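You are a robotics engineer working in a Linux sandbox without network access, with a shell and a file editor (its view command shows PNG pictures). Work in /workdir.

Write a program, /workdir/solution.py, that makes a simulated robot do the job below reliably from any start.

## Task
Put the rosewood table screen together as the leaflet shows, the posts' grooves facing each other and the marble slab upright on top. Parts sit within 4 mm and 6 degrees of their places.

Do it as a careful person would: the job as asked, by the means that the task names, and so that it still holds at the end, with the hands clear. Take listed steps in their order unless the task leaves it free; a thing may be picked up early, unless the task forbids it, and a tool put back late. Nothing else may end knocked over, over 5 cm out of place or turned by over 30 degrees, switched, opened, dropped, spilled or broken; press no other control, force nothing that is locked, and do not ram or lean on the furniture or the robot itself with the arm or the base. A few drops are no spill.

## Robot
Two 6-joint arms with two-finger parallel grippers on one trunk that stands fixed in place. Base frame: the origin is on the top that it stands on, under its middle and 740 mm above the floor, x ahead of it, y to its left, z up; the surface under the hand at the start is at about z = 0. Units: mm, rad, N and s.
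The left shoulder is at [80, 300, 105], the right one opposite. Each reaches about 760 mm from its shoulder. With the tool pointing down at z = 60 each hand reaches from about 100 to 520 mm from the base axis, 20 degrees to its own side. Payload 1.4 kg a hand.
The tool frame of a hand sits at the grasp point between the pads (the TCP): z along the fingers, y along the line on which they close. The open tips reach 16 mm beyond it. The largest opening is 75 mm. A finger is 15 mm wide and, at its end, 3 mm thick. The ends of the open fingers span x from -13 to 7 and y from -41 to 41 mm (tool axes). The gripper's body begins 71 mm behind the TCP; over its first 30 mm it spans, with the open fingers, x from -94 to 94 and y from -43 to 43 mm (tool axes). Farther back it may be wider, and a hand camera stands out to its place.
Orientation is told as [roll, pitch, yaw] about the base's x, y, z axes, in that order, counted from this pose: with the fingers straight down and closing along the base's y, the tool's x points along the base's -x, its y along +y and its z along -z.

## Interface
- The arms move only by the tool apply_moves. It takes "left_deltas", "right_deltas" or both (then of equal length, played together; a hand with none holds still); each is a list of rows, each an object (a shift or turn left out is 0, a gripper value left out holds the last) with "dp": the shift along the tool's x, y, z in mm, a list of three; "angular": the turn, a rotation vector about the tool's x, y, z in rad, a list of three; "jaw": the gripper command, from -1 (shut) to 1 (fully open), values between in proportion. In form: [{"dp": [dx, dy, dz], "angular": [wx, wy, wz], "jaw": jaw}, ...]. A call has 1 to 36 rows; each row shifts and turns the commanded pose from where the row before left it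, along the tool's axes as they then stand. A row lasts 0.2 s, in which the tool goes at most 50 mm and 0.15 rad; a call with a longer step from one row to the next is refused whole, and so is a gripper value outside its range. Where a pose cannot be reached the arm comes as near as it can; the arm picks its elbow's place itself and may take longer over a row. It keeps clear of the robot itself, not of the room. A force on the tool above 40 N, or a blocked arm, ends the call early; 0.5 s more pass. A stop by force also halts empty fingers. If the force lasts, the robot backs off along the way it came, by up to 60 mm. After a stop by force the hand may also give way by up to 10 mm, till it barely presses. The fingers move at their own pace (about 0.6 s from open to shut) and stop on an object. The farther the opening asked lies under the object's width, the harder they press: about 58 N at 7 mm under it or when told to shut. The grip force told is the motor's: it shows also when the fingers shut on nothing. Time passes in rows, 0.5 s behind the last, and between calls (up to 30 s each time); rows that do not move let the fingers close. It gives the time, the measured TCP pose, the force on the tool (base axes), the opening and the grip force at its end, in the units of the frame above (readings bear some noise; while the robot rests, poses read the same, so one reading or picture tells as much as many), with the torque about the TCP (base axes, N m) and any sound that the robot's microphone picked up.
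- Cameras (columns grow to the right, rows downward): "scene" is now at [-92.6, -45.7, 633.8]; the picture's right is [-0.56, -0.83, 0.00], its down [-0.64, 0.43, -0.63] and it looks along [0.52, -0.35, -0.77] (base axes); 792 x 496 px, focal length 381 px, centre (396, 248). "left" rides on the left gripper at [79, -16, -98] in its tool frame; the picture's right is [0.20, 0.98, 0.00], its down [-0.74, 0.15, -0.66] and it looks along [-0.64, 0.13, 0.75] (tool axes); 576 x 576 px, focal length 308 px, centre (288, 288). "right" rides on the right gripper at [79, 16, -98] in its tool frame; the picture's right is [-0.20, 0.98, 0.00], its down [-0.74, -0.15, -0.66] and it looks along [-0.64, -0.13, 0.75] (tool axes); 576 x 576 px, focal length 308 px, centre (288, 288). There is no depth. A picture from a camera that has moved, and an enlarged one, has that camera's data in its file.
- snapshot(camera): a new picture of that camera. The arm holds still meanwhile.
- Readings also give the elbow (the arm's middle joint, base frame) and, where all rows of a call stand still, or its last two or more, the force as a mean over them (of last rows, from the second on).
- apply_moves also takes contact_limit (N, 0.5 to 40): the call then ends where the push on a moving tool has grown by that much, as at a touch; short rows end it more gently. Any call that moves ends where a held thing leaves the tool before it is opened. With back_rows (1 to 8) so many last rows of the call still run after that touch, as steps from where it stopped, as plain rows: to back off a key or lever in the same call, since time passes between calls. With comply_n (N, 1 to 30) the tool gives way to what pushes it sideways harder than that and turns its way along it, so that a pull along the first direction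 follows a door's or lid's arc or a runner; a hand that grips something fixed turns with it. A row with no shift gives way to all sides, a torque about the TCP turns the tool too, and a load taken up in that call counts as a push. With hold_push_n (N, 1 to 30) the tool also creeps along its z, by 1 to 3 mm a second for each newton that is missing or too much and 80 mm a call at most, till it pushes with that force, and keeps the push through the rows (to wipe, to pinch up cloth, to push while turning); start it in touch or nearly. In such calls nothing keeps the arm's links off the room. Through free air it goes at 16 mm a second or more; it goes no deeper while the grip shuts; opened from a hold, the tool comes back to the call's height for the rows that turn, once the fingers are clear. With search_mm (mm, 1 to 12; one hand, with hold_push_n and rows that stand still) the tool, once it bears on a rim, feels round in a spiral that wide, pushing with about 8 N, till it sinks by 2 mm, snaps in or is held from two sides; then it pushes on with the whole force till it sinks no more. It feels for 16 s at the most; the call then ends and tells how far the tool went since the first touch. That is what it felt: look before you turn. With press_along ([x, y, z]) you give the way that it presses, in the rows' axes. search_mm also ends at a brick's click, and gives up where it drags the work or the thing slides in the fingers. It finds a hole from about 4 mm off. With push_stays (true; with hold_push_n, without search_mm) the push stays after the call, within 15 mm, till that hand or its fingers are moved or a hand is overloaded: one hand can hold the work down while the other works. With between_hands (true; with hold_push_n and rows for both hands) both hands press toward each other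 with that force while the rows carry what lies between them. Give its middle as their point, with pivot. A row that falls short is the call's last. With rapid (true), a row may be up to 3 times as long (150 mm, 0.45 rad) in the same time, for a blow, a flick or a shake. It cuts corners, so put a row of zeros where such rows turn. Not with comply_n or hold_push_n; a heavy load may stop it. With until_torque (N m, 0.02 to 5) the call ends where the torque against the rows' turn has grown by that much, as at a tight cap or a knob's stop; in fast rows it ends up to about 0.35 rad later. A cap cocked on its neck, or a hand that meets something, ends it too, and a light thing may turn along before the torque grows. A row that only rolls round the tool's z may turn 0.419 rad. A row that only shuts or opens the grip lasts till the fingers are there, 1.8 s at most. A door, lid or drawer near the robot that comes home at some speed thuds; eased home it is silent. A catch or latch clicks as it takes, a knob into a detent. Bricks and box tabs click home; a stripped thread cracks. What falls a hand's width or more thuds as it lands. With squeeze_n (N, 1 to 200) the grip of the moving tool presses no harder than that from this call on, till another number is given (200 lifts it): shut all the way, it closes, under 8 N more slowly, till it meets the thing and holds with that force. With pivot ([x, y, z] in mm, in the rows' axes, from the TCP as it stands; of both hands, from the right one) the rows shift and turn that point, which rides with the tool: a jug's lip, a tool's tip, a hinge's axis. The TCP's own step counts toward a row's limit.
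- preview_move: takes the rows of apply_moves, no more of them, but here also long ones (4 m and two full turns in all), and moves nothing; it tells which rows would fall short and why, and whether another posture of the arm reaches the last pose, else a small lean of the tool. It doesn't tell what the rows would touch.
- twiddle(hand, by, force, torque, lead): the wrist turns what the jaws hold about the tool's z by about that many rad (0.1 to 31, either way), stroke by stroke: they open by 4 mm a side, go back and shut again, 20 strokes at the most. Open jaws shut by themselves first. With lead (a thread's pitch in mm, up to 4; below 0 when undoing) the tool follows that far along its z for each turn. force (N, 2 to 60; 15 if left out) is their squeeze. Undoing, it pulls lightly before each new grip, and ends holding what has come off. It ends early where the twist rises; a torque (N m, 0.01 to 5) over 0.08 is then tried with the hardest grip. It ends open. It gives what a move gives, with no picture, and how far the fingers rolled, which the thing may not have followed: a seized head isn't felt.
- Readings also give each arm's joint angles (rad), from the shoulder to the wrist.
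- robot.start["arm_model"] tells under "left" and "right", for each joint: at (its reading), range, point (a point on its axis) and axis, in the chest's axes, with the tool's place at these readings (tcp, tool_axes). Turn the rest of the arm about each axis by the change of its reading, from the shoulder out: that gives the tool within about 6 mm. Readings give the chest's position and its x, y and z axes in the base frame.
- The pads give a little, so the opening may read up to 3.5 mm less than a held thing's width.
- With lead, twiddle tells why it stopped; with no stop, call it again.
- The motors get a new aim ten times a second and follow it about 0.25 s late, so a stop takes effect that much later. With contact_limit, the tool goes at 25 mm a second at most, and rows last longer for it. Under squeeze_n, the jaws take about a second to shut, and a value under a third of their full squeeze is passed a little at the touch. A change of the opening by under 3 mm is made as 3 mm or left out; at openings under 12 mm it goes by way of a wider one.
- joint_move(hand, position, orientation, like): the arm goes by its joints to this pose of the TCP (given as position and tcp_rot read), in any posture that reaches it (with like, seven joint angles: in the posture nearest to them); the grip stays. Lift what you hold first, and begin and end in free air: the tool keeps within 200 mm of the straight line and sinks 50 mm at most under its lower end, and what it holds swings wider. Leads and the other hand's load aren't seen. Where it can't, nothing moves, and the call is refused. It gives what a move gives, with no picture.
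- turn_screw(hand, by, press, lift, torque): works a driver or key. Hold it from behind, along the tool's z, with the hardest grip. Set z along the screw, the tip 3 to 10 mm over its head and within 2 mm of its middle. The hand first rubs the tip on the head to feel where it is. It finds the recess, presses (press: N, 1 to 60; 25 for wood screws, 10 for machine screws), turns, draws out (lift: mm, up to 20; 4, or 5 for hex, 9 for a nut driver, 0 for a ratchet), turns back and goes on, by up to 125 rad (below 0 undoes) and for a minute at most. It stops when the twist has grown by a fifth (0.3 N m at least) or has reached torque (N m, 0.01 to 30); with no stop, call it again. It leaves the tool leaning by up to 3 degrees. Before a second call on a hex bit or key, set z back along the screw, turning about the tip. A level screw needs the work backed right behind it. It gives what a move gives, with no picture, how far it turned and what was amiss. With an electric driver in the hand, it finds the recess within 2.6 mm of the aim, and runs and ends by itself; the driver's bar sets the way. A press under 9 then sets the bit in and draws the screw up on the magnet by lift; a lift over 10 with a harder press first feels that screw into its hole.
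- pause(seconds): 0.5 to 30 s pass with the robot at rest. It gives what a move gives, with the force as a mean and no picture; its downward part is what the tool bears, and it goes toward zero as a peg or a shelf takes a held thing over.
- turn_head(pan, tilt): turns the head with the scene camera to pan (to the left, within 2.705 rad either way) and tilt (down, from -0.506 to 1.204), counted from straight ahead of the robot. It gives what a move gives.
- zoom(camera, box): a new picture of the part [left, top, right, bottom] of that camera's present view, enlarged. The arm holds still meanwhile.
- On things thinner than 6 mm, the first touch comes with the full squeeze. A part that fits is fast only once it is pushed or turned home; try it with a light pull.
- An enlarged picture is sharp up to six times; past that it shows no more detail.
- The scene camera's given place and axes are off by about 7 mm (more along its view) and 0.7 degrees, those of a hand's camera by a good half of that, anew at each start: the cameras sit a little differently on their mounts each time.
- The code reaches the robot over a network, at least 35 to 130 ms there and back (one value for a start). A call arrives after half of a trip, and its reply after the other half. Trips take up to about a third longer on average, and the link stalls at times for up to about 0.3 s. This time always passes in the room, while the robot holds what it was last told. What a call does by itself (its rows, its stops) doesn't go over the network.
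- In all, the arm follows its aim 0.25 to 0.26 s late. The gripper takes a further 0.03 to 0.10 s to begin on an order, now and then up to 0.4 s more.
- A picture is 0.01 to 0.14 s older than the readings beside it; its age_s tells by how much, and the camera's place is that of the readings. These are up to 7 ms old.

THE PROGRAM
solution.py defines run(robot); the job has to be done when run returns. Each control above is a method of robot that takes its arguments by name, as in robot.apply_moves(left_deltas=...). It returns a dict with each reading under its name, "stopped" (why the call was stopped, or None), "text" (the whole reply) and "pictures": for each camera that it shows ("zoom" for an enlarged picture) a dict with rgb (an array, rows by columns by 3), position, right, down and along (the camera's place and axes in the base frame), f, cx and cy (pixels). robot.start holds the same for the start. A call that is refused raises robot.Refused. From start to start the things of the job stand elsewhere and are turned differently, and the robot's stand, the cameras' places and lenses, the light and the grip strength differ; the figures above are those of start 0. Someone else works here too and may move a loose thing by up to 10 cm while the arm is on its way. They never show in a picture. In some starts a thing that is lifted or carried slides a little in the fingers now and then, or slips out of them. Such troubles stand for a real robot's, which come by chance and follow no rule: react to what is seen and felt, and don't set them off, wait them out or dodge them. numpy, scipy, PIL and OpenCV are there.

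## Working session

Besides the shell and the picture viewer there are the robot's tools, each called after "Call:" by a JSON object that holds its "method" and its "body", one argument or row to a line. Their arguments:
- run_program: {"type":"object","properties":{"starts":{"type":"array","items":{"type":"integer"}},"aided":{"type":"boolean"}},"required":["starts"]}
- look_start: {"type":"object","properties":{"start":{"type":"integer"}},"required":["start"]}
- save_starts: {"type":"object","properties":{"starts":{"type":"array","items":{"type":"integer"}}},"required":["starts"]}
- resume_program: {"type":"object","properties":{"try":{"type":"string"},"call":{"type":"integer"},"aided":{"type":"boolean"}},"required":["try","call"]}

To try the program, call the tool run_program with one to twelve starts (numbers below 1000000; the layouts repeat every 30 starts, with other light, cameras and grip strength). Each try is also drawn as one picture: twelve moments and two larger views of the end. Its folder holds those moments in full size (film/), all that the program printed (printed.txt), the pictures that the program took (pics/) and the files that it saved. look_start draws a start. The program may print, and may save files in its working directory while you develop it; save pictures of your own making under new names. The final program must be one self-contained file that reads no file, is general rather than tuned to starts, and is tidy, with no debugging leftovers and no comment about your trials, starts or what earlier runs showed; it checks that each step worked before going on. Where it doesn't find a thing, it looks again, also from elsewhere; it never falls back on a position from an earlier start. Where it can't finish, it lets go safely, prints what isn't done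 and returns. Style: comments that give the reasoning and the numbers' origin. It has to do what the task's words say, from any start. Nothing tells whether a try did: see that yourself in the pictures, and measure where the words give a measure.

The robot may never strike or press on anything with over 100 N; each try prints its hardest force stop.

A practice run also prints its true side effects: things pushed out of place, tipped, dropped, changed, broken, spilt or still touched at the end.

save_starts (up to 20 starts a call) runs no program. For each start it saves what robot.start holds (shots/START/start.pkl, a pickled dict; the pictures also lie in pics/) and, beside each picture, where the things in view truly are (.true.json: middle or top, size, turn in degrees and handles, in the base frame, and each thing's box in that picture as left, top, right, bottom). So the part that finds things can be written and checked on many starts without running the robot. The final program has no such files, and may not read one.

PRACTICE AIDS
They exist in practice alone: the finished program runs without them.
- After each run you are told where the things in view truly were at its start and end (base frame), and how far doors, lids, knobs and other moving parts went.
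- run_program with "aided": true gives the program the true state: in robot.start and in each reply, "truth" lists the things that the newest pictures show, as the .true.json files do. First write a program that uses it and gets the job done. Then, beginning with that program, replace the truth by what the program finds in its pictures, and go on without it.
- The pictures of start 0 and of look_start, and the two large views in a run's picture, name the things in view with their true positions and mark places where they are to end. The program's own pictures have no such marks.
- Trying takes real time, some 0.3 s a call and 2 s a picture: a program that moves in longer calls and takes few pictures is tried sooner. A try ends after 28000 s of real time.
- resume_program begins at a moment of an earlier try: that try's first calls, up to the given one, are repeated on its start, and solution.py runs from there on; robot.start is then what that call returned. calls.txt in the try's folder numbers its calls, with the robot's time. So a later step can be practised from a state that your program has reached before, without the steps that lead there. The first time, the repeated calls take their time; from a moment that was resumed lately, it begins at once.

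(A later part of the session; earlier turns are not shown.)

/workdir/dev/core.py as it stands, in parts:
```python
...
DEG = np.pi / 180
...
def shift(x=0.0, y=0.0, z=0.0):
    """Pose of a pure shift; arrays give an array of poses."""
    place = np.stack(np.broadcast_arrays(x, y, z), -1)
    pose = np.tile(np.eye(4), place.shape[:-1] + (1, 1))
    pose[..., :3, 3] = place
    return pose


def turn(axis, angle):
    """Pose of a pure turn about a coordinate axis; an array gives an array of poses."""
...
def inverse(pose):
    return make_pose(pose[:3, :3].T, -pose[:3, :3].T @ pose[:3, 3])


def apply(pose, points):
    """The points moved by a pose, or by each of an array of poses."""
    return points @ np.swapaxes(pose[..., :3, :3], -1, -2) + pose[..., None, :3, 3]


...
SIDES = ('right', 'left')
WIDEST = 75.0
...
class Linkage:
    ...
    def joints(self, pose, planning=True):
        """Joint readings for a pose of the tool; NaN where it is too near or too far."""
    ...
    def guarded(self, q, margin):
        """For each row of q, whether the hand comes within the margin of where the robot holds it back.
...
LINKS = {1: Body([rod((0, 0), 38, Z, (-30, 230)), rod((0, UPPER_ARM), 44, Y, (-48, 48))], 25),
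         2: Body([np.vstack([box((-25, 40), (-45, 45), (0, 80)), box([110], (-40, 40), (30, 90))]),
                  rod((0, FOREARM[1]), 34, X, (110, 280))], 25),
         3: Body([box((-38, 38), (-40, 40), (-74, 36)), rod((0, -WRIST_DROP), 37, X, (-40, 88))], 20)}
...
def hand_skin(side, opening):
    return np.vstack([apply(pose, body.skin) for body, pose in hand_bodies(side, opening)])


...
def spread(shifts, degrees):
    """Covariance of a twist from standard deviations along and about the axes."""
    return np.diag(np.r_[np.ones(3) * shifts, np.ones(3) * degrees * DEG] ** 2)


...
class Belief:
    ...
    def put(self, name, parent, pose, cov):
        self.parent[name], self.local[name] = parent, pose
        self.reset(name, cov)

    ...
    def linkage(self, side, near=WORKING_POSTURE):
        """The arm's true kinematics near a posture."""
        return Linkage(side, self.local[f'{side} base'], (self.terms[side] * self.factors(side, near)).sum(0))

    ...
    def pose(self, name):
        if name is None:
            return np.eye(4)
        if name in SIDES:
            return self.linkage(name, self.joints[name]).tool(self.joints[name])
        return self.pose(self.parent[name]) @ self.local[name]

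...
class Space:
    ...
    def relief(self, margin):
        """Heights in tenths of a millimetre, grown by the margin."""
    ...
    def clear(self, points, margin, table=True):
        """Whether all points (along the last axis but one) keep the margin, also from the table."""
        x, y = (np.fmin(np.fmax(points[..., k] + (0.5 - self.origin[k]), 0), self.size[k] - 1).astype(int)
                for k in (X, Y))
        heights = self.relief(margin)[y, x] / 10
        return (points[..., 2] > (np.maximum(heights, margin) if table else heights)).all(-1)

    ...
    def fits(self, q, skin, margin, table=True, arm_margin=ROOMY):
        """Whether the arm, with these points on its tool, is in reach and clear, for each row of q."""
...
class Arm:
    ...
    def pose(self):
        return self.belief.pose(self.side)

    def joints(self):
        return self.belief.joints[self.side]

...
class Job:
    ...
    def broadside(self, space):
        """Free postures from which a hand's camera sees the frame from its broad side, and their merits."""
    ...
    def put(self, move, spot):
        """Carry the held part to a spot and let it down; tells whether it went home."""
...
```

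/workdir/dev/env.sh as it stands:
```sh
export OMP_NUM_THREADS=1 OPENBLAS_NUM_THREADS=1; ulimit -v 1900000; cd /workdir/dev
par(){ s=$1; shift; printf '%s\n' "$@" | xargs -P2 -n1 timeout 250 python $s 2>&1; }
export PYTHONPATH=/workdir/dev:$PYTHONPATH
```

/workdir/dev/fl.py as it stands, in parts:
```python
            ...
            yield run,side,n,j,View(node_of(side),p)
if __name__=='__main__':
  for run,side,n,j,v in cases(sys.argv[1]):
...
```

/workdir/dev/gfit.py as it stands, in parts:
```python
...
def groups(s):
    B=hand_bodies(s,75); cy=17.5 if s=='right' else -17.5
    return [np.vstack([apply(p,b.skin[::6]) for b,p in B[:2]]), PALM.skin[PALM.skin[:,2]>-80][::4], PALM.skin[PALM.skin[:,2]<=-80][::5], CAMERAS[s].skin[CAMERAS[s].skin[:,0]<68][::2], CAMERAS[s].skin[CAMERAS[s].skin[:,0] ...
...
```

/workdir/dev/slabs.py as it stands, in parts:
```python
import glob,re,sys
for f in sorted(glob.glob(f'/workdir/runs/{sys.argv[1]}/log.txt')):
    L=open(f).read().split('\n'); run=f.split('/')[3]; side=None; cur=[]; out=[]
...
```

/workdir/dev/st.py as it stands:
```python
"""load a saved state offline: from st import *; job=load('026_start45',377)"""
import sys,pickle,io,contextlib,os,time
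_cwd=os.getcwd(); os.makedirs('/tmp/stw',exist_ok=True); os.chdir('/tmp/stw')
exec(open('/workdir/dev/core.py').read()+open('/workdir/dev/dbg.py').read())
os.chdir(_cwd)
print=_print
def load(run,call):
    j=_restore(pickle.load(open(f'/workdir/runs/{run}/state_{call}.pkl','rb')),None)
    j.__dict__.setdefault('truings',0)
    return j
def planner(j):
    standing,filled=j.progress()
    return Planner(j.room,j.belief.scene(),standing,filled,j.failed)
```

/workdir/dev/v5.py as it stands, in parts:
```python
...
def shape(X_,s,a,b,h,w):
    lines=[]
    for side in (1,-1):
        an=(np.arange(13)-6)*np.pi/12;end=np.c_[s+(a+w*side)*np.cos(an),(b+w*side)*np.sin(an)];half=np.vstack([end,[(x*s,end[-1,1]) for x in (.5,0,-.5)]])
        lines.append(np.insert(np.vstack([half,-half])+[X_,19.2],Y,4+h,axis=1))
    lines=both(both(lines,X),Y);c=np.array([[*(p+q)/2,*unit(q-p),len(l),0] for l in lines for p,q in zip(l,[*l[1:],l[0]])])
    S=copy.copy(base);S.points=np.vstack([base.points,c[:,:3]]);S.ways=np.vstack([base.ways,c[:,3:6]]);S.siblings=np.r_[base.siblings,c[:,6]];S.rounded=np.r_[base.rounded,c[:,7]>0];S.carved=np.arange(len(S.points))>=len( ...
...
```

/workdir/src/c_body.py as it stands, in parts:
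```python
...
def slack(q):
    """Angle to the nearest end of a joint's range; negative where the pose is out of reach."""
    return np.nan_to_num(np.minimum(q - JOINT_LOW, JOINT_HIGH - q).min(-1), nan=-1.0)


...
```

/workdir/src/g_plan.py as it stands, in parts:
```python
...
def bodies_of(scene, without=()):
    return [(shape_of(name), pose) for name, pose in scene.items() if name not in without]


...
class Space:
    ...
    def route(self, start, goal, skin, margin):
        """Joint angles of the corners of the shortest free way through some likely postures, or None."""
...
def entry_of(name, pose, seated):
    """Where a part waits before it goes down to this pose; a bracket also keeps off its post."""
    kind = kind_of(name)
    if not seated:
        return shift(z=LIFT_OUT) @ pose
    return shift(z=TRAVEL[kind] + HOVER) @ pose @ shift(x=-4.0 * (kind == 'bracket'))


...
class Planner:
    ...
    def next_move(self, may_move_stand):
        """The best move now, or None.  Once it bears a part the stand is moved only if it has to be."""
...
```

```bash
cd /workdir/dev; . ./env.sh; cat build.py | head -30; cat > wit.py <<'E'
from st import *
import glob,re
def setup(run,call):
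    j=load(run,call)
    m=planner(j).next_move(True)
    return j,m
j,m=setup('076_start215',463)
print(m.name,m.side)
b=j.belief
hand=entry_of('slab',m.goal,True)@m.grasp.pose
q=b.linkage(m.side).joints(hand); print(q.round(2))
b.joints[m.side]=q
b.put('slab',m.side,inverse(m.grasp.pose),spread(.1,.1))
side='right'
things={n:b.pose(n) for n in b.things()}
space=j.room.space(side,bodies_of(things),False)
_,post,mer=j.broadside(space)
print(len(post), j.practised, j.room.parked)
skin=hand_skin(side,WIDEST)
for q in post[np.argsort(-mer)[:20]]:
    print(q.round(2), space.route(j.room.parked[side],q,skin,35.0) is not None)
E
python wit.py; sed -n 170,222p ../src/g_plan.py
```

```text
import glob,sys,base64,zlib
src=''.join(open(f).read() for f in sorted(glob.glob('/workdir/src/[a-z]_*.py'))).rstrip()+'\n'
open('/workdir/dev/core.py','w').write(src)
if len(sys.argv)>1:
    extra=''
    for f in sys.argv[1:]:
        if f.endswith('.py'): extra+='\n'+open('/workdir/dev/'+f).read()
        elif f.endswith('.pkl'): extra+='\nSTATE=%r\n'%base64.b64encode(zlib.compress(open(f,'rb').read())).decode()
        elif '=' in f: extra+='\nOPT.update(%s)\n'%f
    open('/workdir/solution.py','w').write(src+extra)
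slab left
[-1.4  0.3  1.   1.   1.   0.7]
0 {'left', 'right'} {'right': array([-0.8, -0.3,  1.4,  1.4,  0. ,  0. ]), 'left': array([ 0.3, -0.3,  1.4,  1.4,  0. ,  0. ])}
class Room:
    """What is not part of the job: the robot's fixed parts, the resting arm, other kits and walls."""

    def __init__(self, belief, parked, first_reach):
        self.belief, self.parked, self.first_reach = belief, parked, first_reach
        self.known = np.zeros((0, 3))
        self.limits = self.top = self.terraces = None

    def widen(self, scene):
        """Table and room are convex, so all is safe that lies between things known to be safe."""
        middle = np.mean([pose[:3, 3] for name, pose in scene.items() if kind_of(name) != 'leaflet'], 0)
        for name, pose in scene.items():
            if kind_of(name) != 'leaflet':
                self.known = np.vstack([self.known, apply(pose, shape_of(name).corners)])
            elif abs(inverse(pose)[0] @ [*middle, 1]) < 340:    # not the leaflet of the next kit
                self.known = np.vstack([self.known, apply(pose, box((-210, 210), [0], [0]))])
        # The robot stands on the table, too.  The things lie well inside the table's rim.
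        feet = np.clip(self.known, [30, -300, 0], [30, 300, 0])
        points = np.vstack([self.known, feet])
        self.top = grown(points, 45)
        # A robot is set up where it can turn about: its elbows stand out by 190 mm.
        turrets = np.array([arm.base[:3, 3] for arm in NOMINAL.values()])
        self.limits = grown(np.vstack([grown(points, 170), grown(self.first_reach, 30), grown(turrets, 215)]), 0)
        # Beyond this kit's place stands another: small blocks nearby, a column farther off.
        self.terraces = [(self.limits, 150.0), (grown(points, 170), 40.0), (self.top, -WALL)]

    def farther_out(self, side):
        """The resting posture, turned away from the other arm as far as the room is known to be free."""
        best, outward = self.parked[side], np.sign(NOMINAL[side].base[1, 3])
        for yaw in np.arange(best[0] * outward + 0.1, 0.85, 0.1):
            q = np.r_[yaw * outward, best[1:]]
            if not all(inside(self.limits, apply(pose, body.corners)).all()
                       for body, pose in NOMINAL[side].bodies(q, WIDEST)):
                break
            best = q
        return best

    def spots(self, step):
        """A grid of poses on the table, within good reach of an arm."""
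        places = np.mgrid[100:560:step, -640:640:step].reshape(2, -1).T
        away = np.min([np.linalg.norm(places - arm.base[:2, 3], axis=1) for arm in NOMINAL.values()], 0)
        places = places[inside(self.top, places) & (away < 440)]
        return (shift(*places.T)[:, None] @ turn(Z, np.arange(0, 360, 15) * DEG)).reshape(-1, 4, 4)

    def space(self, side, bodies, parked=True):
        """The space for this arm, with the other parked or where it is; or for a thing on the table (side None)."""
        postures = self.parked if parked else self.belief.joints
        resting = [piece for other in SIDES if side not in (None, other)
                   for piece in self.belief.linkage(other).bodies(postures[other], WIDEST)]
        # The robot holds an arm back when it comes within some 28 mm of the other.
        prisms = prisms_of(bodies + self.belief.fixed_bodies()) + prisms_of(resting, 28.0)
        return Space(prisms, self.terraces, side and self.belief.linkage(side))
```

```bash
cd /workdir/dev; . ./env.sh; cat >> wit.py <<'E'
import time
t=time.time()
half, aside, down, roll = np.mgrid[0:181:180, -80:81:10, 0:71:10, 0:360:15].reshape(4, -1) * DEG
fars=np.array([200,230,280,330,380,430,480,540])
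far=fars[:,None]
cameras = (b.pose('stand') @ shift(z=95) @ turn(Z, half + aside) @ turn(X, -90 * DEG - down) @ turn(Z, roll) @ shift(z=-far) @ turn(X, -18 * DEG))
q = space.arm.joints(cameras @ inverse(j.eyes.mounts[side])).reshape(-1, 6)
sl=slack(q)>0.1
good = space.fits(q, hand_skin(side, WIDEST)[::9], 35.0) & sl
print(time.time()-t, sl.sum(), good.sum())
G=good.reshape(len(fars),2,17,8,24).any(-1); S=sl.reshape(len(fars),2,17,8,24).any(-1)
for h in (0,1):
  for d in range(8):
    print('half',h,'down',d*10,' | '.join(''.join('#' if G[f,h,a,d] else '.' if S[f,h,a,d] else ' ' for a in range(17)) for f in range(len(fars))))
E
python wit.py | tail -18; cat ../src/c_body.py | sed -n 1,149p
```

```text
0 {'right', 'left'} {'right': array([-0.8, -0.3,  1.4,  1.4,  0. ,  0. ]), 'left': array([ 0.3, -0.3,  1.4,  1.4,  0. ,  0. ])}
1.31235671043396 2270 0
half 0 down 0                 . |                   |                   |                   |                   |                   |                   |                  
half 0 down 10                .. |                 . |                   |                   |                   |                   |                   |                  
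half 0 down 20                .. |                 . |                   |                   |                   |                   |                   |                  
half 0 down 30               ... |                .. |                 . |                   |                   |                   |                   |                  
half 0 down 40               ... |               ... |                 . |                   |                   |                   |                   |                  
half 0 down 50              .... |               ... |                .. |                   |                   |                   |                   |                  
half 0 down 60             ..... |               ... |                 . |                   |                   |                   |                   |                  
half 0 down 70           ....... |              .... |                .. |                   |                   |                   |                   |                  
half 1 down 0 .........         | ........          |  ...  .           |                   |    .  .           |                   |                   |                  
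half 1 down 10 ..........        | ......... .       | ........          |                   |     ..            |                   |                   |                  
half 1 down 20 ............      | ...........       | .........         |                   |                   |                   |                   |                  
half 1 down 30 ............      | ............      | .........         |                   |                   |                   |                   |                  
half 1 down 40 .............     | ............      | ..........        | ...   .           |                   |                   |                   |                  
half 1 down 50 ..............    | ............      | .........         | ..                |                   |                   |                   |                  
half 1 down 60 ..............    | .............     | ..........        |  .                |                   |                   |                   |                  
half 1 down 70 ...............   | .............     | ...........       |                   |                   |                   |                   |                  
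# ---------------------------------------------------------------------------------------------
# The robot's body.  Link lengths and joint ranges are those of robot.start["arm_model"]; the
# angles here are counted as yaw, shoulder, elbow, wrist pitch, wrist side and roll.
# ---------------------------------------------------------------------------------------------

SIDES = ('right', 'left')
WIDEST = 75.0
JOINT_LOW = np.array([-2.58, -1.536, 0.035, -1.536, -1.536, -2.059])
JOINT_HIGH = np.array([2.58, 2.059, 3.054, 1.536, 1.536, 2.059])
JOINT_AXES = (Z, Y, Y, Y, X, Z)
SHOULDER, UPPER_ARM, FOREARM, WRIST_DROP = (20.0, 105.0), 264.0, (245.0, 60.0), 74.0
WRIST_TO_TCP = np.array([44.0, 0, 166.25])
PARKED = np.array([0, -0.35, 1.4, 1.4, 0, 0])    # drawn in, with the hand 300 mm up
FINGERS_DOWN = turn(Y, np.pi)    # the tool's orientation at roll, pitch and yaw 0


class Linkage:
    """An arm's kinematics, given where its base stands and what its joint readings are off by.

    Joint readings `q` and poses may also be arrays of them.
    """

    def __init__(self, side, base, offsets=0.0):
        self.side, self.base, self.offsets = side, base, offsets

    def links(self, q):
        """Poses of turret, upper arm, forearm, the three wrist links and the tool."""
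        q = q + self.offsets
        turret = self.base @ turn(Z, q[..., 0])
        upper = turret @ shift(SHOULDER[0], 0, SHOULDER[1]) @ turn(Y, q[..., 1])
        fore = upper @ shift(z=UPPER_ARM) @ turn(Y, q[..., 2] - np.pi / 2)
        pitch = fore @ shift(FOREARM[0], 0, FOREARM[1]) @ turn(Y, q[..., 3] - np.pi / 2)
        sway = pitch @ shift(z=-WRIST_DROP) @ turn(X, q[..., 4])
        roll = sway @ turn(Z, q[..., 5])
        return turret, upper, fore, pitch, sway, roll, roll @ FINGERS_DOWN @ shift(*WRIST_TO_TCP)

    def tool(self, q):
        return self.links(q)[-1]

    def joints(self, pose, planning=True):
        """Joint readings for a pose of the tool; NaN where it is too near or too far."""
        pose = inverse(self.base) @ pose
        rotation = pose[..., :3, :3]
        x, y, z = np.moveaxis(pose[..., :3, 3] - rotation @ WRIST_TO_TCP, -1, 0)
        yaw = np.arctan2(y, x)
        cos, sin = np.cos(yaw)[..., None], np.sin(yaw)[..., None]
        outward = cos * rotation[..., 0, :] + sin * rotation[..., 1, :]
        sideways = cos * rotation[..., 1, :] - sin * rotation[..., 0, :]
        sway = np.arcsin(np.clip(sideways[..., 2], -1, 1))
        pitch = np.arctan2(-outward[..., 2], -rotation[..., 2, 2])
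        roll = np.arctan2(-sideways[..., 0], sideways[..., 1])
        out = np.hypot(x, y) - SHOULDER[0] + WRIST_DROP * np.sin(pitch)
        up = z - SHOULDER[1] + WRIST_DROP * np.cos(pitch)
        fore, span = np.hypot(*FOREARM), np.hypot(out, up)
        # Nearly stretched, or with the wrist close to the turret's axis, the arm is hard to steer.
        # A plan keeps farther off than the arm has to, as a closer look will yet change its poses.
        longest, nearest = (0.985, 110) if planning else (0.997, 85)
        span = np.where((span < longest * (UPPER_ARM + fore)) & (np.hypot(x, y) > nearest), span, np.nan)
        at_shoulder = np.clip((UPPER_ARM ** 2 + span ** 2 - fore ** 2) / (2 * UPPER_ARM * span), -1, 1)
        at_elbow = np.clip((UPPER_ARM ** 2 + fore ** 2 - span ** 2) / (2 * UPPER_ARM * fore), -1, 1)
        shoulder = np.arctan2(out, up) - np.arccos(at_shoulder)
        elbow = np.pi - np.arccos(at_elbow) + np.arctan2(FOREARM[1], FOREARM[0])
        return np.stack([yaw, shoulder, elbow, pitch + np.pi - shoulder - elbow, sway, roll], -1) - self.offsets

    def between(self, start, goal, step, angle=0.12):
        """Joints from start (left out) to goal, so close that the tool keeps to step and angle."""
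        tools = self.tool(np.linspace(start, goal, 11))
        gaps = np.array([gap(a, b) for a, b in zip(tools, tools[1:])])
        return np.linspace(start, goal, int(10 * (gaps / [step, angle]).max()) + 2)[1:]

    def guarded(self, q, margin):
        """For each row of q, whether the hand comes within the margin of where the robot holds it back.

        The robot keeps it off its own body, going by the readings.  The sizes are fitted to some
        300 poses at which preview_move begins to refuse, and are good to about 5 mm.
        """
        nominal = NOMINAL[self.side]
        near = (q[:, 2] > 2.1) | (q[:, 0] * np.sign(nominal.base[1, 3]) < -1.0)    # folded, or turned inward
        links = nominal.links(q[near])
        hand = apply(links[-1], hand_skin(self.side, 40)[::7])
        x, y, z = np.moveaxis((hand - links[1][:, None, :3, 3]) @ links[1][:, :3, :3], 2, 0)
        gaps = [(np.hypot(x, z) - 42, np.abs(y) - 38), (np.hypot(x, y) - 38, np.abs(z - 115) - 115)]    # upper arm
        x, y, z = np.moveaxis(hand - nominal.base[:3, 3], 2, 0)
        gaps += [(np.maximum(x - 40, np.abs(y) - 100), z - 57), (np.hypot(x, y) - 45, z - 75)]    # turret
        x, y, z = np.moveaxis(hand, 2, 0)
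        gaps += [(np.hypot(x, y) - 54, z - 52), (np.hypot(x, y) - 36, z - 100)]    # trunk
        near[near] = np.any([(np.maximum(*pair) < margin).any(1) for pair in gaps], 0)
        return near

    def bodies(self, q, opening):
        """The moving bodies with their poses in the base frame."""
        links = self.links(q)
        return ([(body, links[-1] @ pose) for body, pose in hand_bodies(self.side, opening)]
                + [(body, links[link]) for link, body in LINKS.items()])


NOMINAL = {'right': Linkage('right', shift(60, -300)), 'left': Linkage('left', shift(60, 300))}


def slack(q):
    """Angle to the nearest end of a joint's range; negative where the pose is out of reach."""
    return np.nan_to_num(np.minimum(q - JOINT_LOW, JOINT_HIGH - q).min(-1), nan=-1.0)


def leaning(azimuth, tilt, roll=0):
    """Tool whose fingers point down and, by the tilt, toward the azimuth (all in degrees).

    With roll 0 the camera is on the side opposite the azimuth: the low side, if tilt > 0.
    """
    return turn(Z, azimuth * DEG) @ turn(Y, -tilt * DEG) @ FINGERS_DOWN @ turn(Z, roll * DEG)


def finger_body(sign):
    """A finger in the tool frame, shut; from sections (z, x of the sloping back edge, thickness)."""
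    pieces = (((17, -13, 3), (-10, -40, 9), (-28, -58, 16)),
              ((-28, -58, 16), (-44, -80, 32), (-50, -95, 33), (-60, -95, 33)))
    return Body([np.vstack([box((back, 6), (0, sign * thick), [z]) for z, back, thick in sections])
                 for sections in pieces], 5)


def camera_body(y):
    stalk = np.vstack([box([-20], (-4, 4), (-121, -111)), box([84], (y - 5, y + 5), (-109, -99))])
    return Body([stalk, rod((85, -105), 14.5, Y, (y - 12, y + 12))], 6)


# Outlines of the hand and the links, measured in pictures and rounded outward.
FINGERS = {sign: finger_body(sign) for sign in (1, -1)}
PALM = Body([box((-95, 6), (-43, 43), (-75, -55)), box((-95, -70), (-14, 14), (-100, -75)),
             rod((-44, 0), 32, Z, (-190, -75))], 8)
CAMERAS = {'right': camera_body(17.5), 'left': camera_body(-17.5)}
TURRET = Body([rod((0, 0), 50, Z, (0, 140)), box((-32, 42), (-102, 102), (0, 8))], 30)
TRUNK = Body([rod((-5, 0), 58, Z, (0, 40)), rod((-15, 0), 45, Z, (0, 300))], 30)
LINKS = {1: Body([rod((0, 0), 38, Z, (-30, 230)), rod((0, UPPER_ARM), 44, Y, (-48, 48))], 25),
         2: Body([np.vstack([box((-25, 40), (-45, 45), (0, 80)), box([110], (-40, 40), (30, 90))]),
                  rod((0, FOREARM[1]), 34, X, (110, 280))], 25),
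         3: Body([box((-38, 38), (-40, 40), (-74, 36)), rod((0, -WRIST_DROP), 37, X, (-40, 88))], 20)}


def hand_bodies(side, opening):
    """The bodies of a hand with their poses in the tool frame."""
    return ([(finger, shift(y=sign * opening / 2)) for sign, finger in FINGERS.items()]
            + [(PALM, np.eye(4)), (CAMERAS[side], np.eye(4))])


@functools.lru_cache(None)
def hand_skin(side, opening):
    return np.vstack([apply(pose, body.skin) for body, pose in hand_bodies(side, opening)])
```

```bash
cd /workdir/dev; . ./env.sh; cat >> wit.py <<'E'
qq=q[sl]
skin=hand_skin(side, WIDEST)[::9]
print('guarded',space.arm.guarded(qq,10).mean())
links=space.arm.links(qq)
for mg in (35,25,15,5):
    print(mg,'hand',space.clear(apply(links[-1],skin),mg).sum(), [space.clear(apply(links[l],LINKS[l].skin[::3]),mg).sum() for l in (2,3)], space.fits(qq,skin,mg,arm_margin=mg).sum())
r=space.relief(35.0)/10
im=np.clip((r+0)/400*255,0,255).astype(np.uint8); im=cv2.cvtColor(im,cv2.COLOR_GRAY2BGR)
for p in apply(links[-1],skin)[::40].reshape(-1,3):
    x,y=(p[:2]-space.origin).astype(int)
    if 0<=y<im.shape[0] and 0<=x<im.shape[1]: im[y,x]=(0,255,0)
cv2.imwrite('/tmp/b.png',im[::-1]); print(space.origin,space.size)
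for n,T in things.items(): print(n,T[:3,3])
E
python wit.py | tail -22
```

```text
half 1 down 50 ..............    | ............      | .........         | ..                |                   |                   |                   |                  
half 1 down 60 ..............    | .............     | ..........        |  .                |                   |                   |                   |                  
half 1 down 70 ...............   | .............     | ...........       |                   |                   |                   |                   |                  
guarded 0.01894273127753304
35 hand 0 [np.int64(791), np.int64(711)] 0
25 hand 2 [np.int64(885), np.int64(786)] 2
15 hand 14 [np.int64(970), np.int64(851)] 14
5 hand 49 [np.int64(1085), np.int64(919)] 48
[-200.  -700.7] [ 942 1260]
holder [379.6  91.2  -0.1]
bracket1 [ 222.8 -127.5   28.1]
bracket2 [ 376.4 -154.    28.2]
bracket3 [232.6 -70.2  28.2]
bracket4 [386.6 -96.8  27.9]
panel [ 304.2 -112.3   28. ]
slab [ 303.6 -112.5  160.3]
leaflet1 [ 513.9 -145.1    0. ]
leaflet2 [512.5 549.6   0. ]
stand [ 304.5 -112.1    0.2]
rail [ 303.7 -111.7   66.1]
post1 [227.7 -98.8  27.8]
post2 [ 381.4 -125.4   27.8]
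```

View /tmp/b.png

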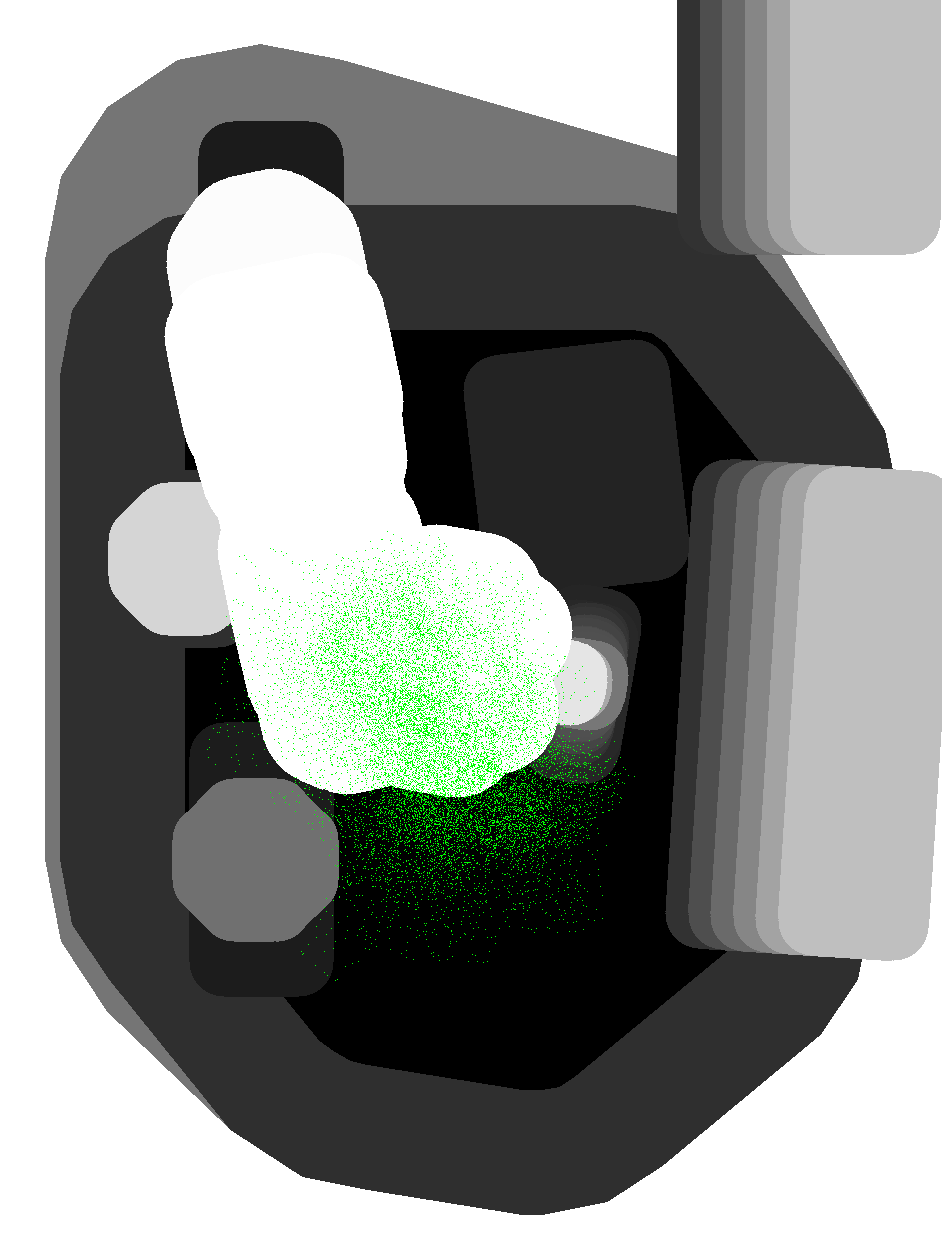

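```bash
cd /workdir/dev; . ./env.sh; cat > wit.py <<'E'
from st import *
import glob,re,time
def setup(run,call):
    j=load(run,call)
    m=planner(j).next_move(True)
    b=j.belief
    hand=entry_of('slab',m.goal,True)@m.grasp.pose
    b.joints[m.side]=b.linkage(m.side).joints(hand)
    b.put('slab',m.side,inverse(m.grasp.pose),spread(.1,.1))
    side=SIDES[1-SIDES.index(m.side)]
    space=j.room.space(side,bodies_of({n:b.pose(n) for n in b.things()}),False)
    return j,m,side,space
if __name__=='__main__':
  j,m,side,space=setup('076_start215',463); b=j.belief
  half, aside, down, roll = np.mgrid[0:181:180, -80:81:10, 0:71:10, 0:360:15].reshape(4, -1) * DEG
  fars=np.array([230,280,330,380,430,480])
  far=fars[:,None]
  for up,skew in ((18,0),(18,22),(18,-22),(30,0),(5,25),(5,-25),(30,22),(30,-22)):
    cameras = (b.pose('stand') @ shift(z=95) @ turn(Z, half + aside) @ turn(X, -90 * DEG - down) @ turn(Z, roll) @ shift(z=-far) @ turn(X, -up * DEG)@turn(Y,skew*DEG))
    q = space.arm.joints(cameras @ inverse(j.eyes.mounts[side])).reshape(-1, 6)
    sl=slack(q)>0.1
    good = space.fits(q, hand_skin(side, WIDEST)[::9], 35.0) & sl
    print(up,skew, sl.sum(), good.sum())
    G=good.reshape(len(fars),2,17,8,24).any(-1); S=sl.reshape(len(fars),2,17,8,24).any(-1)
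    if good.sum():
      for d in range(8):
        print('  down',d*10,' | '.join(''.join('#' if G[f,1,a,d] else '.' if S[f,1,a,d] else ' ' for a in range(17)) for f in range(len(fars))))
E
python wit.py
```

```text
18 0 1185 0
18 22 1794 154
  down 0 .......   ...     | .....   ....      | ....   ....       |       ...         |     ....          |                  
  down 10 .......   ...     | .....   ....      | ....   ....       |     .....         |                   |                  
  down 20 ........  ....    | .....   ...#      | ....   ..##       |                   |                   |                  
  down 30 ............##    | .......######     | ....   ####       |                   |                   |                  
  down 40 .........######   | ......#######     | ....   ####       | .                 |                   |                  
  down 50 ...........####   | .......#######    | .....######       | .                 |                   |                  
  down 60 ................. | ........######    | .......#####      | ...               |                   |                  
  down 70 ................. | ...............   | ............      | .......           |                   |                  
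18 -22 1520 62
  down 0  .........#       |     ..####        | .   ..##          |    ...            |    ..             |                  
  down 10 .........#..      |     ..#####       | .   ..###         |    ...            |                   |                  
  down 20 ............      |   ....###..       | .    #####        |                   |                   |                  
  down 30 .............     | ............      | .    ....#        |                   |                   |                  
  down 40 .............     | ............      | .    .....        |        .          |                   |                  
  down 50 ..............    | ............      | ...........       |        ..         |                   |                  
  down 60 ...............   | .............     | ...........       |       ...         |                   |                  
  down 70 ................  | .............     | ...........       |   ......          |                   |                  
30 0 1245 36
  down 0  ...... .         | .   .  ..         |    .....          |    ....           |     .             |                  
  down 10 ......#..         | ........          |     ...           |    ...            |                   |                  
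  down 20 ......##..        |  .......          |                   |                   |                   |                  
  down 30 ......##..        | ....###.          |                   |                   |                   |                  
  down 40 ......####        | ....###.          |   ....            |                   |                   |                  
  down 50 .......##.        | .....#...         |                   |                   |                   |                  
  down 60 ..........        | ........          |                   |                   |                   |                  
  down 70 ..........        |   ..              |                   |                   |                   |                  
5 25 2229 158
  down 0 ........     ..   | .....      ...    | .....   .....     | ....   .....      | .    ......       |       ...        
  down 10 ........     ..   | .....       ..    | .....     ...     | ...    .....      |        ....       |                  
  down 20 .........   ....  | ......     ....   | ....     .....    | ..     .####      |          ##       |                  
  down 30 .........   ....  | .......    ####   | ....   .######    | ..      ####      | .                 |                  
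  down 40 .........  ..#... | ..... .   ######  | ...   ########    | ..     ######     |                   |                  
  down 50 ................. | .........#######  | .......########   | ...   #######     | .        #        |                  
  down 60 ................. | ............##... | .........#######  | .......######     | .      ####       |                  
  down 70 ................. | ................. | .............#... | ..........####    | .........         |                  
5 -25 1709 117
  down 0 .............     |    ...######      |     ..####        |    ...###         |   ...             |                  
  down 10 .............     | ......######      |     ..#####       |       ####        |                   |                  
  down 20 ..............    | .......#.#...     |     ..#####       |       ####        |                   |                  
  down 30 ...............   | .............     |     ......##      |        ####       |        #          |                  
  down 40 ...............   | .............     |      .......      |       ....        |        ##         |                  
  down 50 ...............   | ..............    | .............     | ..    .....       |        ..         |                  
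  down 60 ................. | ...............   | ..............    | ............      |         .         |                  
  down 70 ................. | ................. | ..............    | ...........       |         .         |                  
30 22 1669 194
  down 0 .....   ....      | .....  ....       |   ..  ....        |     .....         |     ...           |                  
  down 10 ....... ....      | ..... .....       |   .. .....        |     ....          |                   |                  
  down 20 ...........#      | ...........       |  ..   ...         |                   |                   |                  
  down 30 .....####..##     | ....#######       | ....              |                   |                   |                  
  down 40 ......#######     | ....#######       | ....              |                   |                   |                  
  down 50 .......######     | .....######       | ....#             |                   |                   |                  
  down 60 ..........####    | ........####      | .....###          |                   |                   |                  
  down 70 ...............   | ...........       | .......           |                   |                   |                  
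30 -22 1520 104
  down 0     ..####        | .   ..###         | .  ....           |   ....            |    ..             |                  
  down 10  .....#####       | ..  ..###         | .   ...           |    ..             |                   |                  
  down 20 ......####.       | ... ######        | .    ##           |                   |                   |                  
  down 30 ......####..      | ....#####.        |      #..          |                   |                   |                  
  down 40 .......#....      | ...........       |     .....         |                   |                   |                  
  down 50 .............     | ...........       |     .....         |                   |                   |                  
  down 60 .............     | ...........       |  ........         |                   |                   |                  
  down 70 ...............   | ............      |  ........         |                   |                   |                  
```

```bash
cd /workdir; grep -H "credit slab" runs/*/log.txt | sed 's/runs\///; s/\/log.txt//' | tail -50; sed -n 1,139p src/b_parts.py; grep -n "def silhouettes" -A16 src/e_vision.py
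```

```text
057_start165:[693]     credit slab support 0.47 match 0.25 size 298 -> 0
057_start165:[694]     credit slab support 0.26 match -0.00 size 198 -> 0
057_start165:[699]     credit slab support 0.75 match 0.55 size 240 -> 0
057_start165:[706]     credit slab support 0.18 match -0.13 size 196 -> 0
057_start165:[731]     credit slab support 0.84 match 0.84 size 122 -> 238
072_start192:[639]     credit slab support 0.04 match 0.00 size 288 -> 0
072_start192:[646]     credit slab support 0.70 match 0.16 size 103 -> 0
072_start192:[685]     credit slab support 0.11 match -0.01 size 237 -> 0
072_start192:[695]     credit slab support 0.29 match 0.00 size 116 -> 0
072_start192:[752]     credit slab support 0.29 match 0.00 size 117 -> 0
072_start192:[765]     credit slab support 0.39 match -0.09 size 211 -> 0
072_start192:[806]     credit slab support 0.29 match 0.00 size 116 -> 0
072_start192:[812]     credit slab support 0.20 match 0.19 size 132 -> 0
072_start192:[858]     credit slab support 0.29 match 0.00 size 116 -> 0
072_start192:[864]     credit slab support 0.35 match -0.62 size 52 -> 0
072_start192:[874]     credit slab support 0.36 match -0.62 size 52 -> 0
072_start192:[897]     credit slab support 0.09 match 0.00 size 256 -> 0
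072_start192:[907]     credit slab support 0.29 match 0.00 size 116 -> 0
072_start192:[918]     credit slab support 0.10 match -0.03 size 216 -> 0
072_start192:[959]     credit slab support 0.29 match 0.00 size 116 -> 0
072_start192:[971]     credit slab support 0.61 match 0.08 size 135 -> 0
072_start192:[1006]     credit slab support 0.38 match 0.00 size 136 -> 0
072_start192:[1016]     credit slab support 0.29 match 0.00 size 117 -> 0
072_start192:[1050]     credit slab support 0.36 match 0.04 size 137 -> 0
072_start192:[1074]     credit slab support 0.30 match 0.00 size 116 -> 0
072_start192:[1119]     credit slab support 0.28 match 0.00 size 106 -> 0
074_start203:[629]     credit slab support 0.66 match 0.38 size 328 -> 0
074_start203:[630]     credit slab support 0.35 match 0.01 size 224 -> 0
074_start203:[634]     credit slab support 0.80 match 0.91 size 180 -> 276
076_start215:[673]     credit slab support 0.64 match 0.36 size 280 -> 0
076_start215:[674]     credit slab support 0.43 match 1.00 size 235 -> 239
# ---------------------------------------------------------------------------------------------
# The kit.  All sizes were measured in enlarged pictures of the parts, to about 0.2 mm.
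# ---------------------------------------------------------------------------------------------

FOOT_TOP = 27.6        # height of the stand's feet and beam
POST_X = 78.0          # centre mortises, from the middle of the stand
BRACKET_Y = 29.0       # outer mortises, from the middle of a foot
POST_LENGTH = 125.0    # above the shoulder
TENON_X = 73.5         # ends of panel, rail and slab, from their middle
GROOVE_X = 74.0        # floors of the grooves, from the middle of the stand
PANEL_HEIGHT = 38.4
OVAL_X = 33.2          # middles of the ovals that are carved in its faces
RAIL_HEIGHT = 16.0
SLAB_HEIGHT = 165.0
HOLDER_TOP = 20.8
SLOT_DEPTH = 14.8
LEAFLET_TOP = (135.0, 265.0)    # its upper edge, behind and above the lower one


def stand_shape():
    """x along the beam, origin on the table."""
    width = (64.1, 92.0)
    end = prism([(47.8, 0), (63.3, 0), (63.3, 9), (60.9, 16.7), (47.8, 24)], X, width)
    foot = [box(width, (-47.8, 47.8), (3.9, FOOT_TOP))]
    foot += both([end, box(width, (34.5, 47.8), (0, 3.9))], Y)
    beam = box((-64.1, 64.1), (-8.8, 8.8), (14, FOOT_TOP))
    mortises = [box((-6.25, 6.25), (-6.25, 6.25), (9, FOOT_TOP)) + [POST_X, 0, 0]]
    mortises += both([box((-4.25, 4.25), (-9.25, 9.25), (13, FOOT_TOP)) + [POST_X, BRACKET_Y, 0]], Y)
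    return Shape(both(foot, X) + [beam], 'rosewood', holes=both(mortises, X))


def post_shape():
    """Upright, groove toward +x, origin at the shoulder above the square tenon."""
    length = (0, POST_LENGTH)
    return Shape([box((-9, 4), (-10, 10), length), *both([box((4, 9), (4.5, 10), length)], Y),
                  chamfered(6, 6, (-18, 0), below=(1.5, 2))], 'rosewood')


def bracket_shape():
    """Upright, straight edge toward +x, origin at the shoulder above the tenon."""
    carved = [(-16.5, 0), (-17.5, 7), (-13.5, 14.5), (-5.8, 20.5), (-5.5, 31), (-2, 40), (6, 45),
              (7, 55), (11.5, 62), (17.9, 62.7)]
    slices = [prism([low, high, (18, high[1]), (18, low[1])], Y, (-4, 4))
              for low, high in zip(carved, carved[1:])]
    return Shape(slices + [chamfered(9, 4, (-14, 0), below=(1.3, 2))], 'boxwood')


def oval(side):
    """The outer (1) or inner (-1) edge of a carved oval, from its middle."""
    angles = np.arange(-6, 7) * np.pi / 12
    end = np.c_[11.1 + (15.3 + 0.75 * side) * np.cos(angles), (10 + 0.75 * side) * np.sin(angles)]
    half = np.vstack([end, [(x, end[-1, 1]) for x in (5.5, 0, -5.5)]])
    return np.vstack([half, -half])


def panel_shape():
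    """x along it, origin under its middle (as for the rail and the slab)."""
    ovals = [np.insert(oval(side) + [OVAL_X, PANEL_HEIGHT / 2], Y, 4, axis=1) for side in (1, -1)]
    return Shape([chamfered(TENON_X, 4, (0, PANEL_HEIGHT), (1.3, 2.5), (1.3, 2.5))], 'boxwood',
                 carving=both(both(ovals, X), Y))


def rail_shape():
    section = [(y * side, z) for side in (-1, 1) for y, z in ((7.8, 0), (9, 1.2), (9, 14.8), (7.8, 16))]
    return Shape([prism(section, X, (-68.2, 68.2)),
                  chamfered(TENON_X, 4, (0, RAIL_HEIGHT), (1.3, 2), (1.3, 2))], 'rosewood', rounded=[0])


def slab_shape():
    return Shape([box((-67.8, 67.8), (-7, 7), (0, SLAB_HEIGHT)),
                  chamfered(TENON_X, 4, (0, 70), below=(1.3, 2.5))], 'rosewood')


def holder_shape():
    """x from the brackets toward the slab, origin on the table under the panel."""
    return Shape([box((-71.7, 64.6), (-86, 86), (0, HOLDER_TOP))], 'boxwood')


def leaflet_shape():
    """An easel, y away from the reader, origin under the middle of its front edge."""
    ridge = [np.multiply(LEAFLET_TOP, k / 6) for k in range(7)] + [(193, 0)]
    slices = [np.unique(prism([a, b, (b[0], 0), (a[0], 0)], X, (-210, 210)), axis=0)
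              for a, b in zip(ridge, ridge[1:])]
    return Shape(slices, 'paper', step=8.0)


SHAPES = {'stand': stand_shape(), 'post': post_shape(), 'bracket': bracket_shape(),
          'panel': panel_shape(), 'rail': rail_shape(), 'slab': slab_shape(),
          'holder': holder_shape(), 'leaflet': leaflet_shape()}


def kind_of(name):
    """Things and seats of one kind are told apart by a number: 'post1', 'post2'."""
    return name.rstrip('0123456789')


def shape_of(name):
    return SHAPES[kind_of(name)]


# How things rest on the table, with the middle of their footprint over the origin.
# The first is how a thing is delivered or set down; the others come only of a fall.
FLAT = shift(0, PANEL_HEIGHT / 2, 4) @ turn(X, 90 * DEG)
RESTS = {'post': [shift(53.5, 0, 9 + roll % 2) @ turn(Y, -90 * DEG) @ turn(Z, roll * 90 * DEG) for roll in range(4)],
         'bracket': [shift(z=14)] + [shift(24, 0, height) @ turn(Y, -90 * DEG) @ turn(Z, roll * DEG)
                                     for roll, height in ((90, 4), (-90, 4), (180, 18))],
         'panel': [np.eye(4), shift(-PANEL_HEIGHT / 2, 0, TENON_X) @ turn(Y, 90 * DEG), FLAT],
         **{kind: [np.eye(4)] for kind in ('stand', 'rail', 'holder', 'leaflet')}}

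# Where the parts stand in the holder as it is delivered.
SLOTS = {**{f'bracket{n + 1}': shift(-48, y, HOLDER_TOP) for n, y in enumerate((-60, -20, 20, 60))},
         'panel': shift(0, 0, 6) @ turn(Z, 90 * DEG), 'slab': shift(46.4, 0, 6) @ turn(Z, 90 * DEG)}

# Where they belong on the stand: grooves and straight edges face inward.
SEATS = {'post1': shift(POST_X, 0, FOOT_TOP) @ turn(Z, np.pi), 'post2': shift(-POST_X, 0, FOOT_TOP),
         **{f'bracket{n + 1}': shift(x * POST_X, y * BRACKET_Y, FOOT_TOP) @ turn(Z, -y * 90 * DEG)
            for n, (x, y) in enumerate(((1, 1), (-1, 1), (1, -1), (-1, -1)))},
         'panel': shift(z=FOOT_TOP), 'rail': shift(z=FOOT_TOP + PANEL_HEIGHT),
         'slab': shift(z=FOOT_TOP + PANEL_HEIGHT + RAIL_HEIGHT)}
PLACES = {'holder': SLOTS, 'stand': SEATS}
BARS = ('panel', 'rail', 'slab')    # these slide down the posts' grooves
ORDER = ('post', 'bracket', *BARS)

# How far a part travels from the mouth of its mortise or grooves down to its seat.
TRAVEL = {'post': 18.0, 'bracket': 14.0, 'panel': POST_LENGTH, 'rail': POST_LENGTH - PANEL_HEIGHT,
          'slab': POST_LENGTH - PANEL_HEIGHT - RAIL_HEIGHT}

# In N, from how far the arm sags under them.
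WEIGHTS = {'stand': 2.5, 'post': 0.4, 'bracket': 0.1, 'panel': 0.4, 'rail': 0.4, 'slab': 3.0}

# Turns that leave a part as it was.
HALF_TURN = turn(Z, np.pi)
BOTH_WAYS = np.array([np.eye(4), HALF_TURN])
# The panel's carving is the same upside down, too, which matters only once it has fallen over.
PANEL_TURNS = [end @ shift(z=PANEL_HEIGHT / 2) @ turn(X, angle) @ shift(z=-PANEL_HEIGHT / 2)
               for angle in (0, np.pi) for end in BOTH_WAYS]
SYMMETRIES = {'post': BOTH_WAYS[:1], 'bracket': BOTH_WAYS[:1], 'panel': BOTH_WAYS, 'rail': BOTH_WAYS, 'slab': BOTH_WAYS}


280:def silhouettes(view, eye, bodies, grow):
281-    """Mask of the pixels that these bodies (with poses in the base frame) cover."""
282-    mask = np.zeros(view.rgb.shape[:2], np.uint8)
283-    for body, pose in bodies:
284-        for solid in body.solids:
285-            seen = apply(inverse(eye) @ pose, solid)
286-            if (seen[:, 2] > 20).sum() >= 3:
287-                outline = cv2.convexHull(view.project(seen[seen[:, 2] > 20]).astype(np.int32))
288-                cv2.fillConvexPoly(mask, outline, 1)
289-                cv2.polylines(mask, [outline], True, 1, 2 * grow + 1)
290-    return mask > 0
291-
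292-
293-def colour_match(view, shape, pose, others):
294-    """How well a thing's colour fills its outline and ends there: 1 at best, 0 by chance.
295-
296-    The poses of the thing and of the other bodies are in the camera's frame.
```

```bash
cd /workdir; cat > dev/insp.py <<'E'
import glob,re,collections
rows=[]
for f in sorted(glob.glob('/workdir/runs/0[5-7]*/log.txt')):
    L=[l for l in open(f) if ' fit ' in l]
    P=[re.match(r'\[(\d+)\]\s+fit (\d+) c\d+ (\w) (\w+) (\S+) ([\d./]+) sh([\d.]+)',l) for l in L]
    P=[p.groups() for p in P if p]
    by=collections.defaultdict(list)
    for p in P: by[p[0]].append(p)
    for c,ps in by.items():
        if ps[0][2]!='s' and ps[0][3]=='stand' and len(ps)>=3 and ps[-1][3] in('panel','rail','slab'):
            rows.append((f.split('/')[3],*ps[-1]))
print(len(rows))
for r in rows:
    if not r[5].startswith('True'): print(r)
import numpy as np
for k in ('panel','rail','slab'):
    s=[max(map(float,r[6].split('/'))) for r in rows if r[4]==k and r[5].startswith('True')]
    print(k,len(s),np.percentile(s,[0,2,10,50]))
E
. dev/env.sh; python dev/insp.py
```

```text
python3.13: can't open file '/workdir/dev/dev/insp.py': [Errno 2] No such file or directory
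```

```bash
cd /workdir/dev; . ./env.sh; python insp.py
```

```text
240
('074_start201', '948', '397', 'l', 'rail', 'None-MOVED', '0.19/0.88', '0.26')
('074_start201', '1033', '440', 'l', 'rail', 'False-MOVED', '0.20/0.71', '0.60')
('074_start201', '1268', '570', 'l', 'rail', 'False-MOVED', '0.27/0.84', '0.81')
('076_start215', '678', '334', 'l', 'slab', 'False', '0.25/0.31/0.18', '0.34')
panel 26 [0.58  0.59  0.625 0.69 ]
rail 50 [0.59  0.59  0.689 0.85 ]
slab 160 [0.67  0.73  0.789 0.82 ]
```

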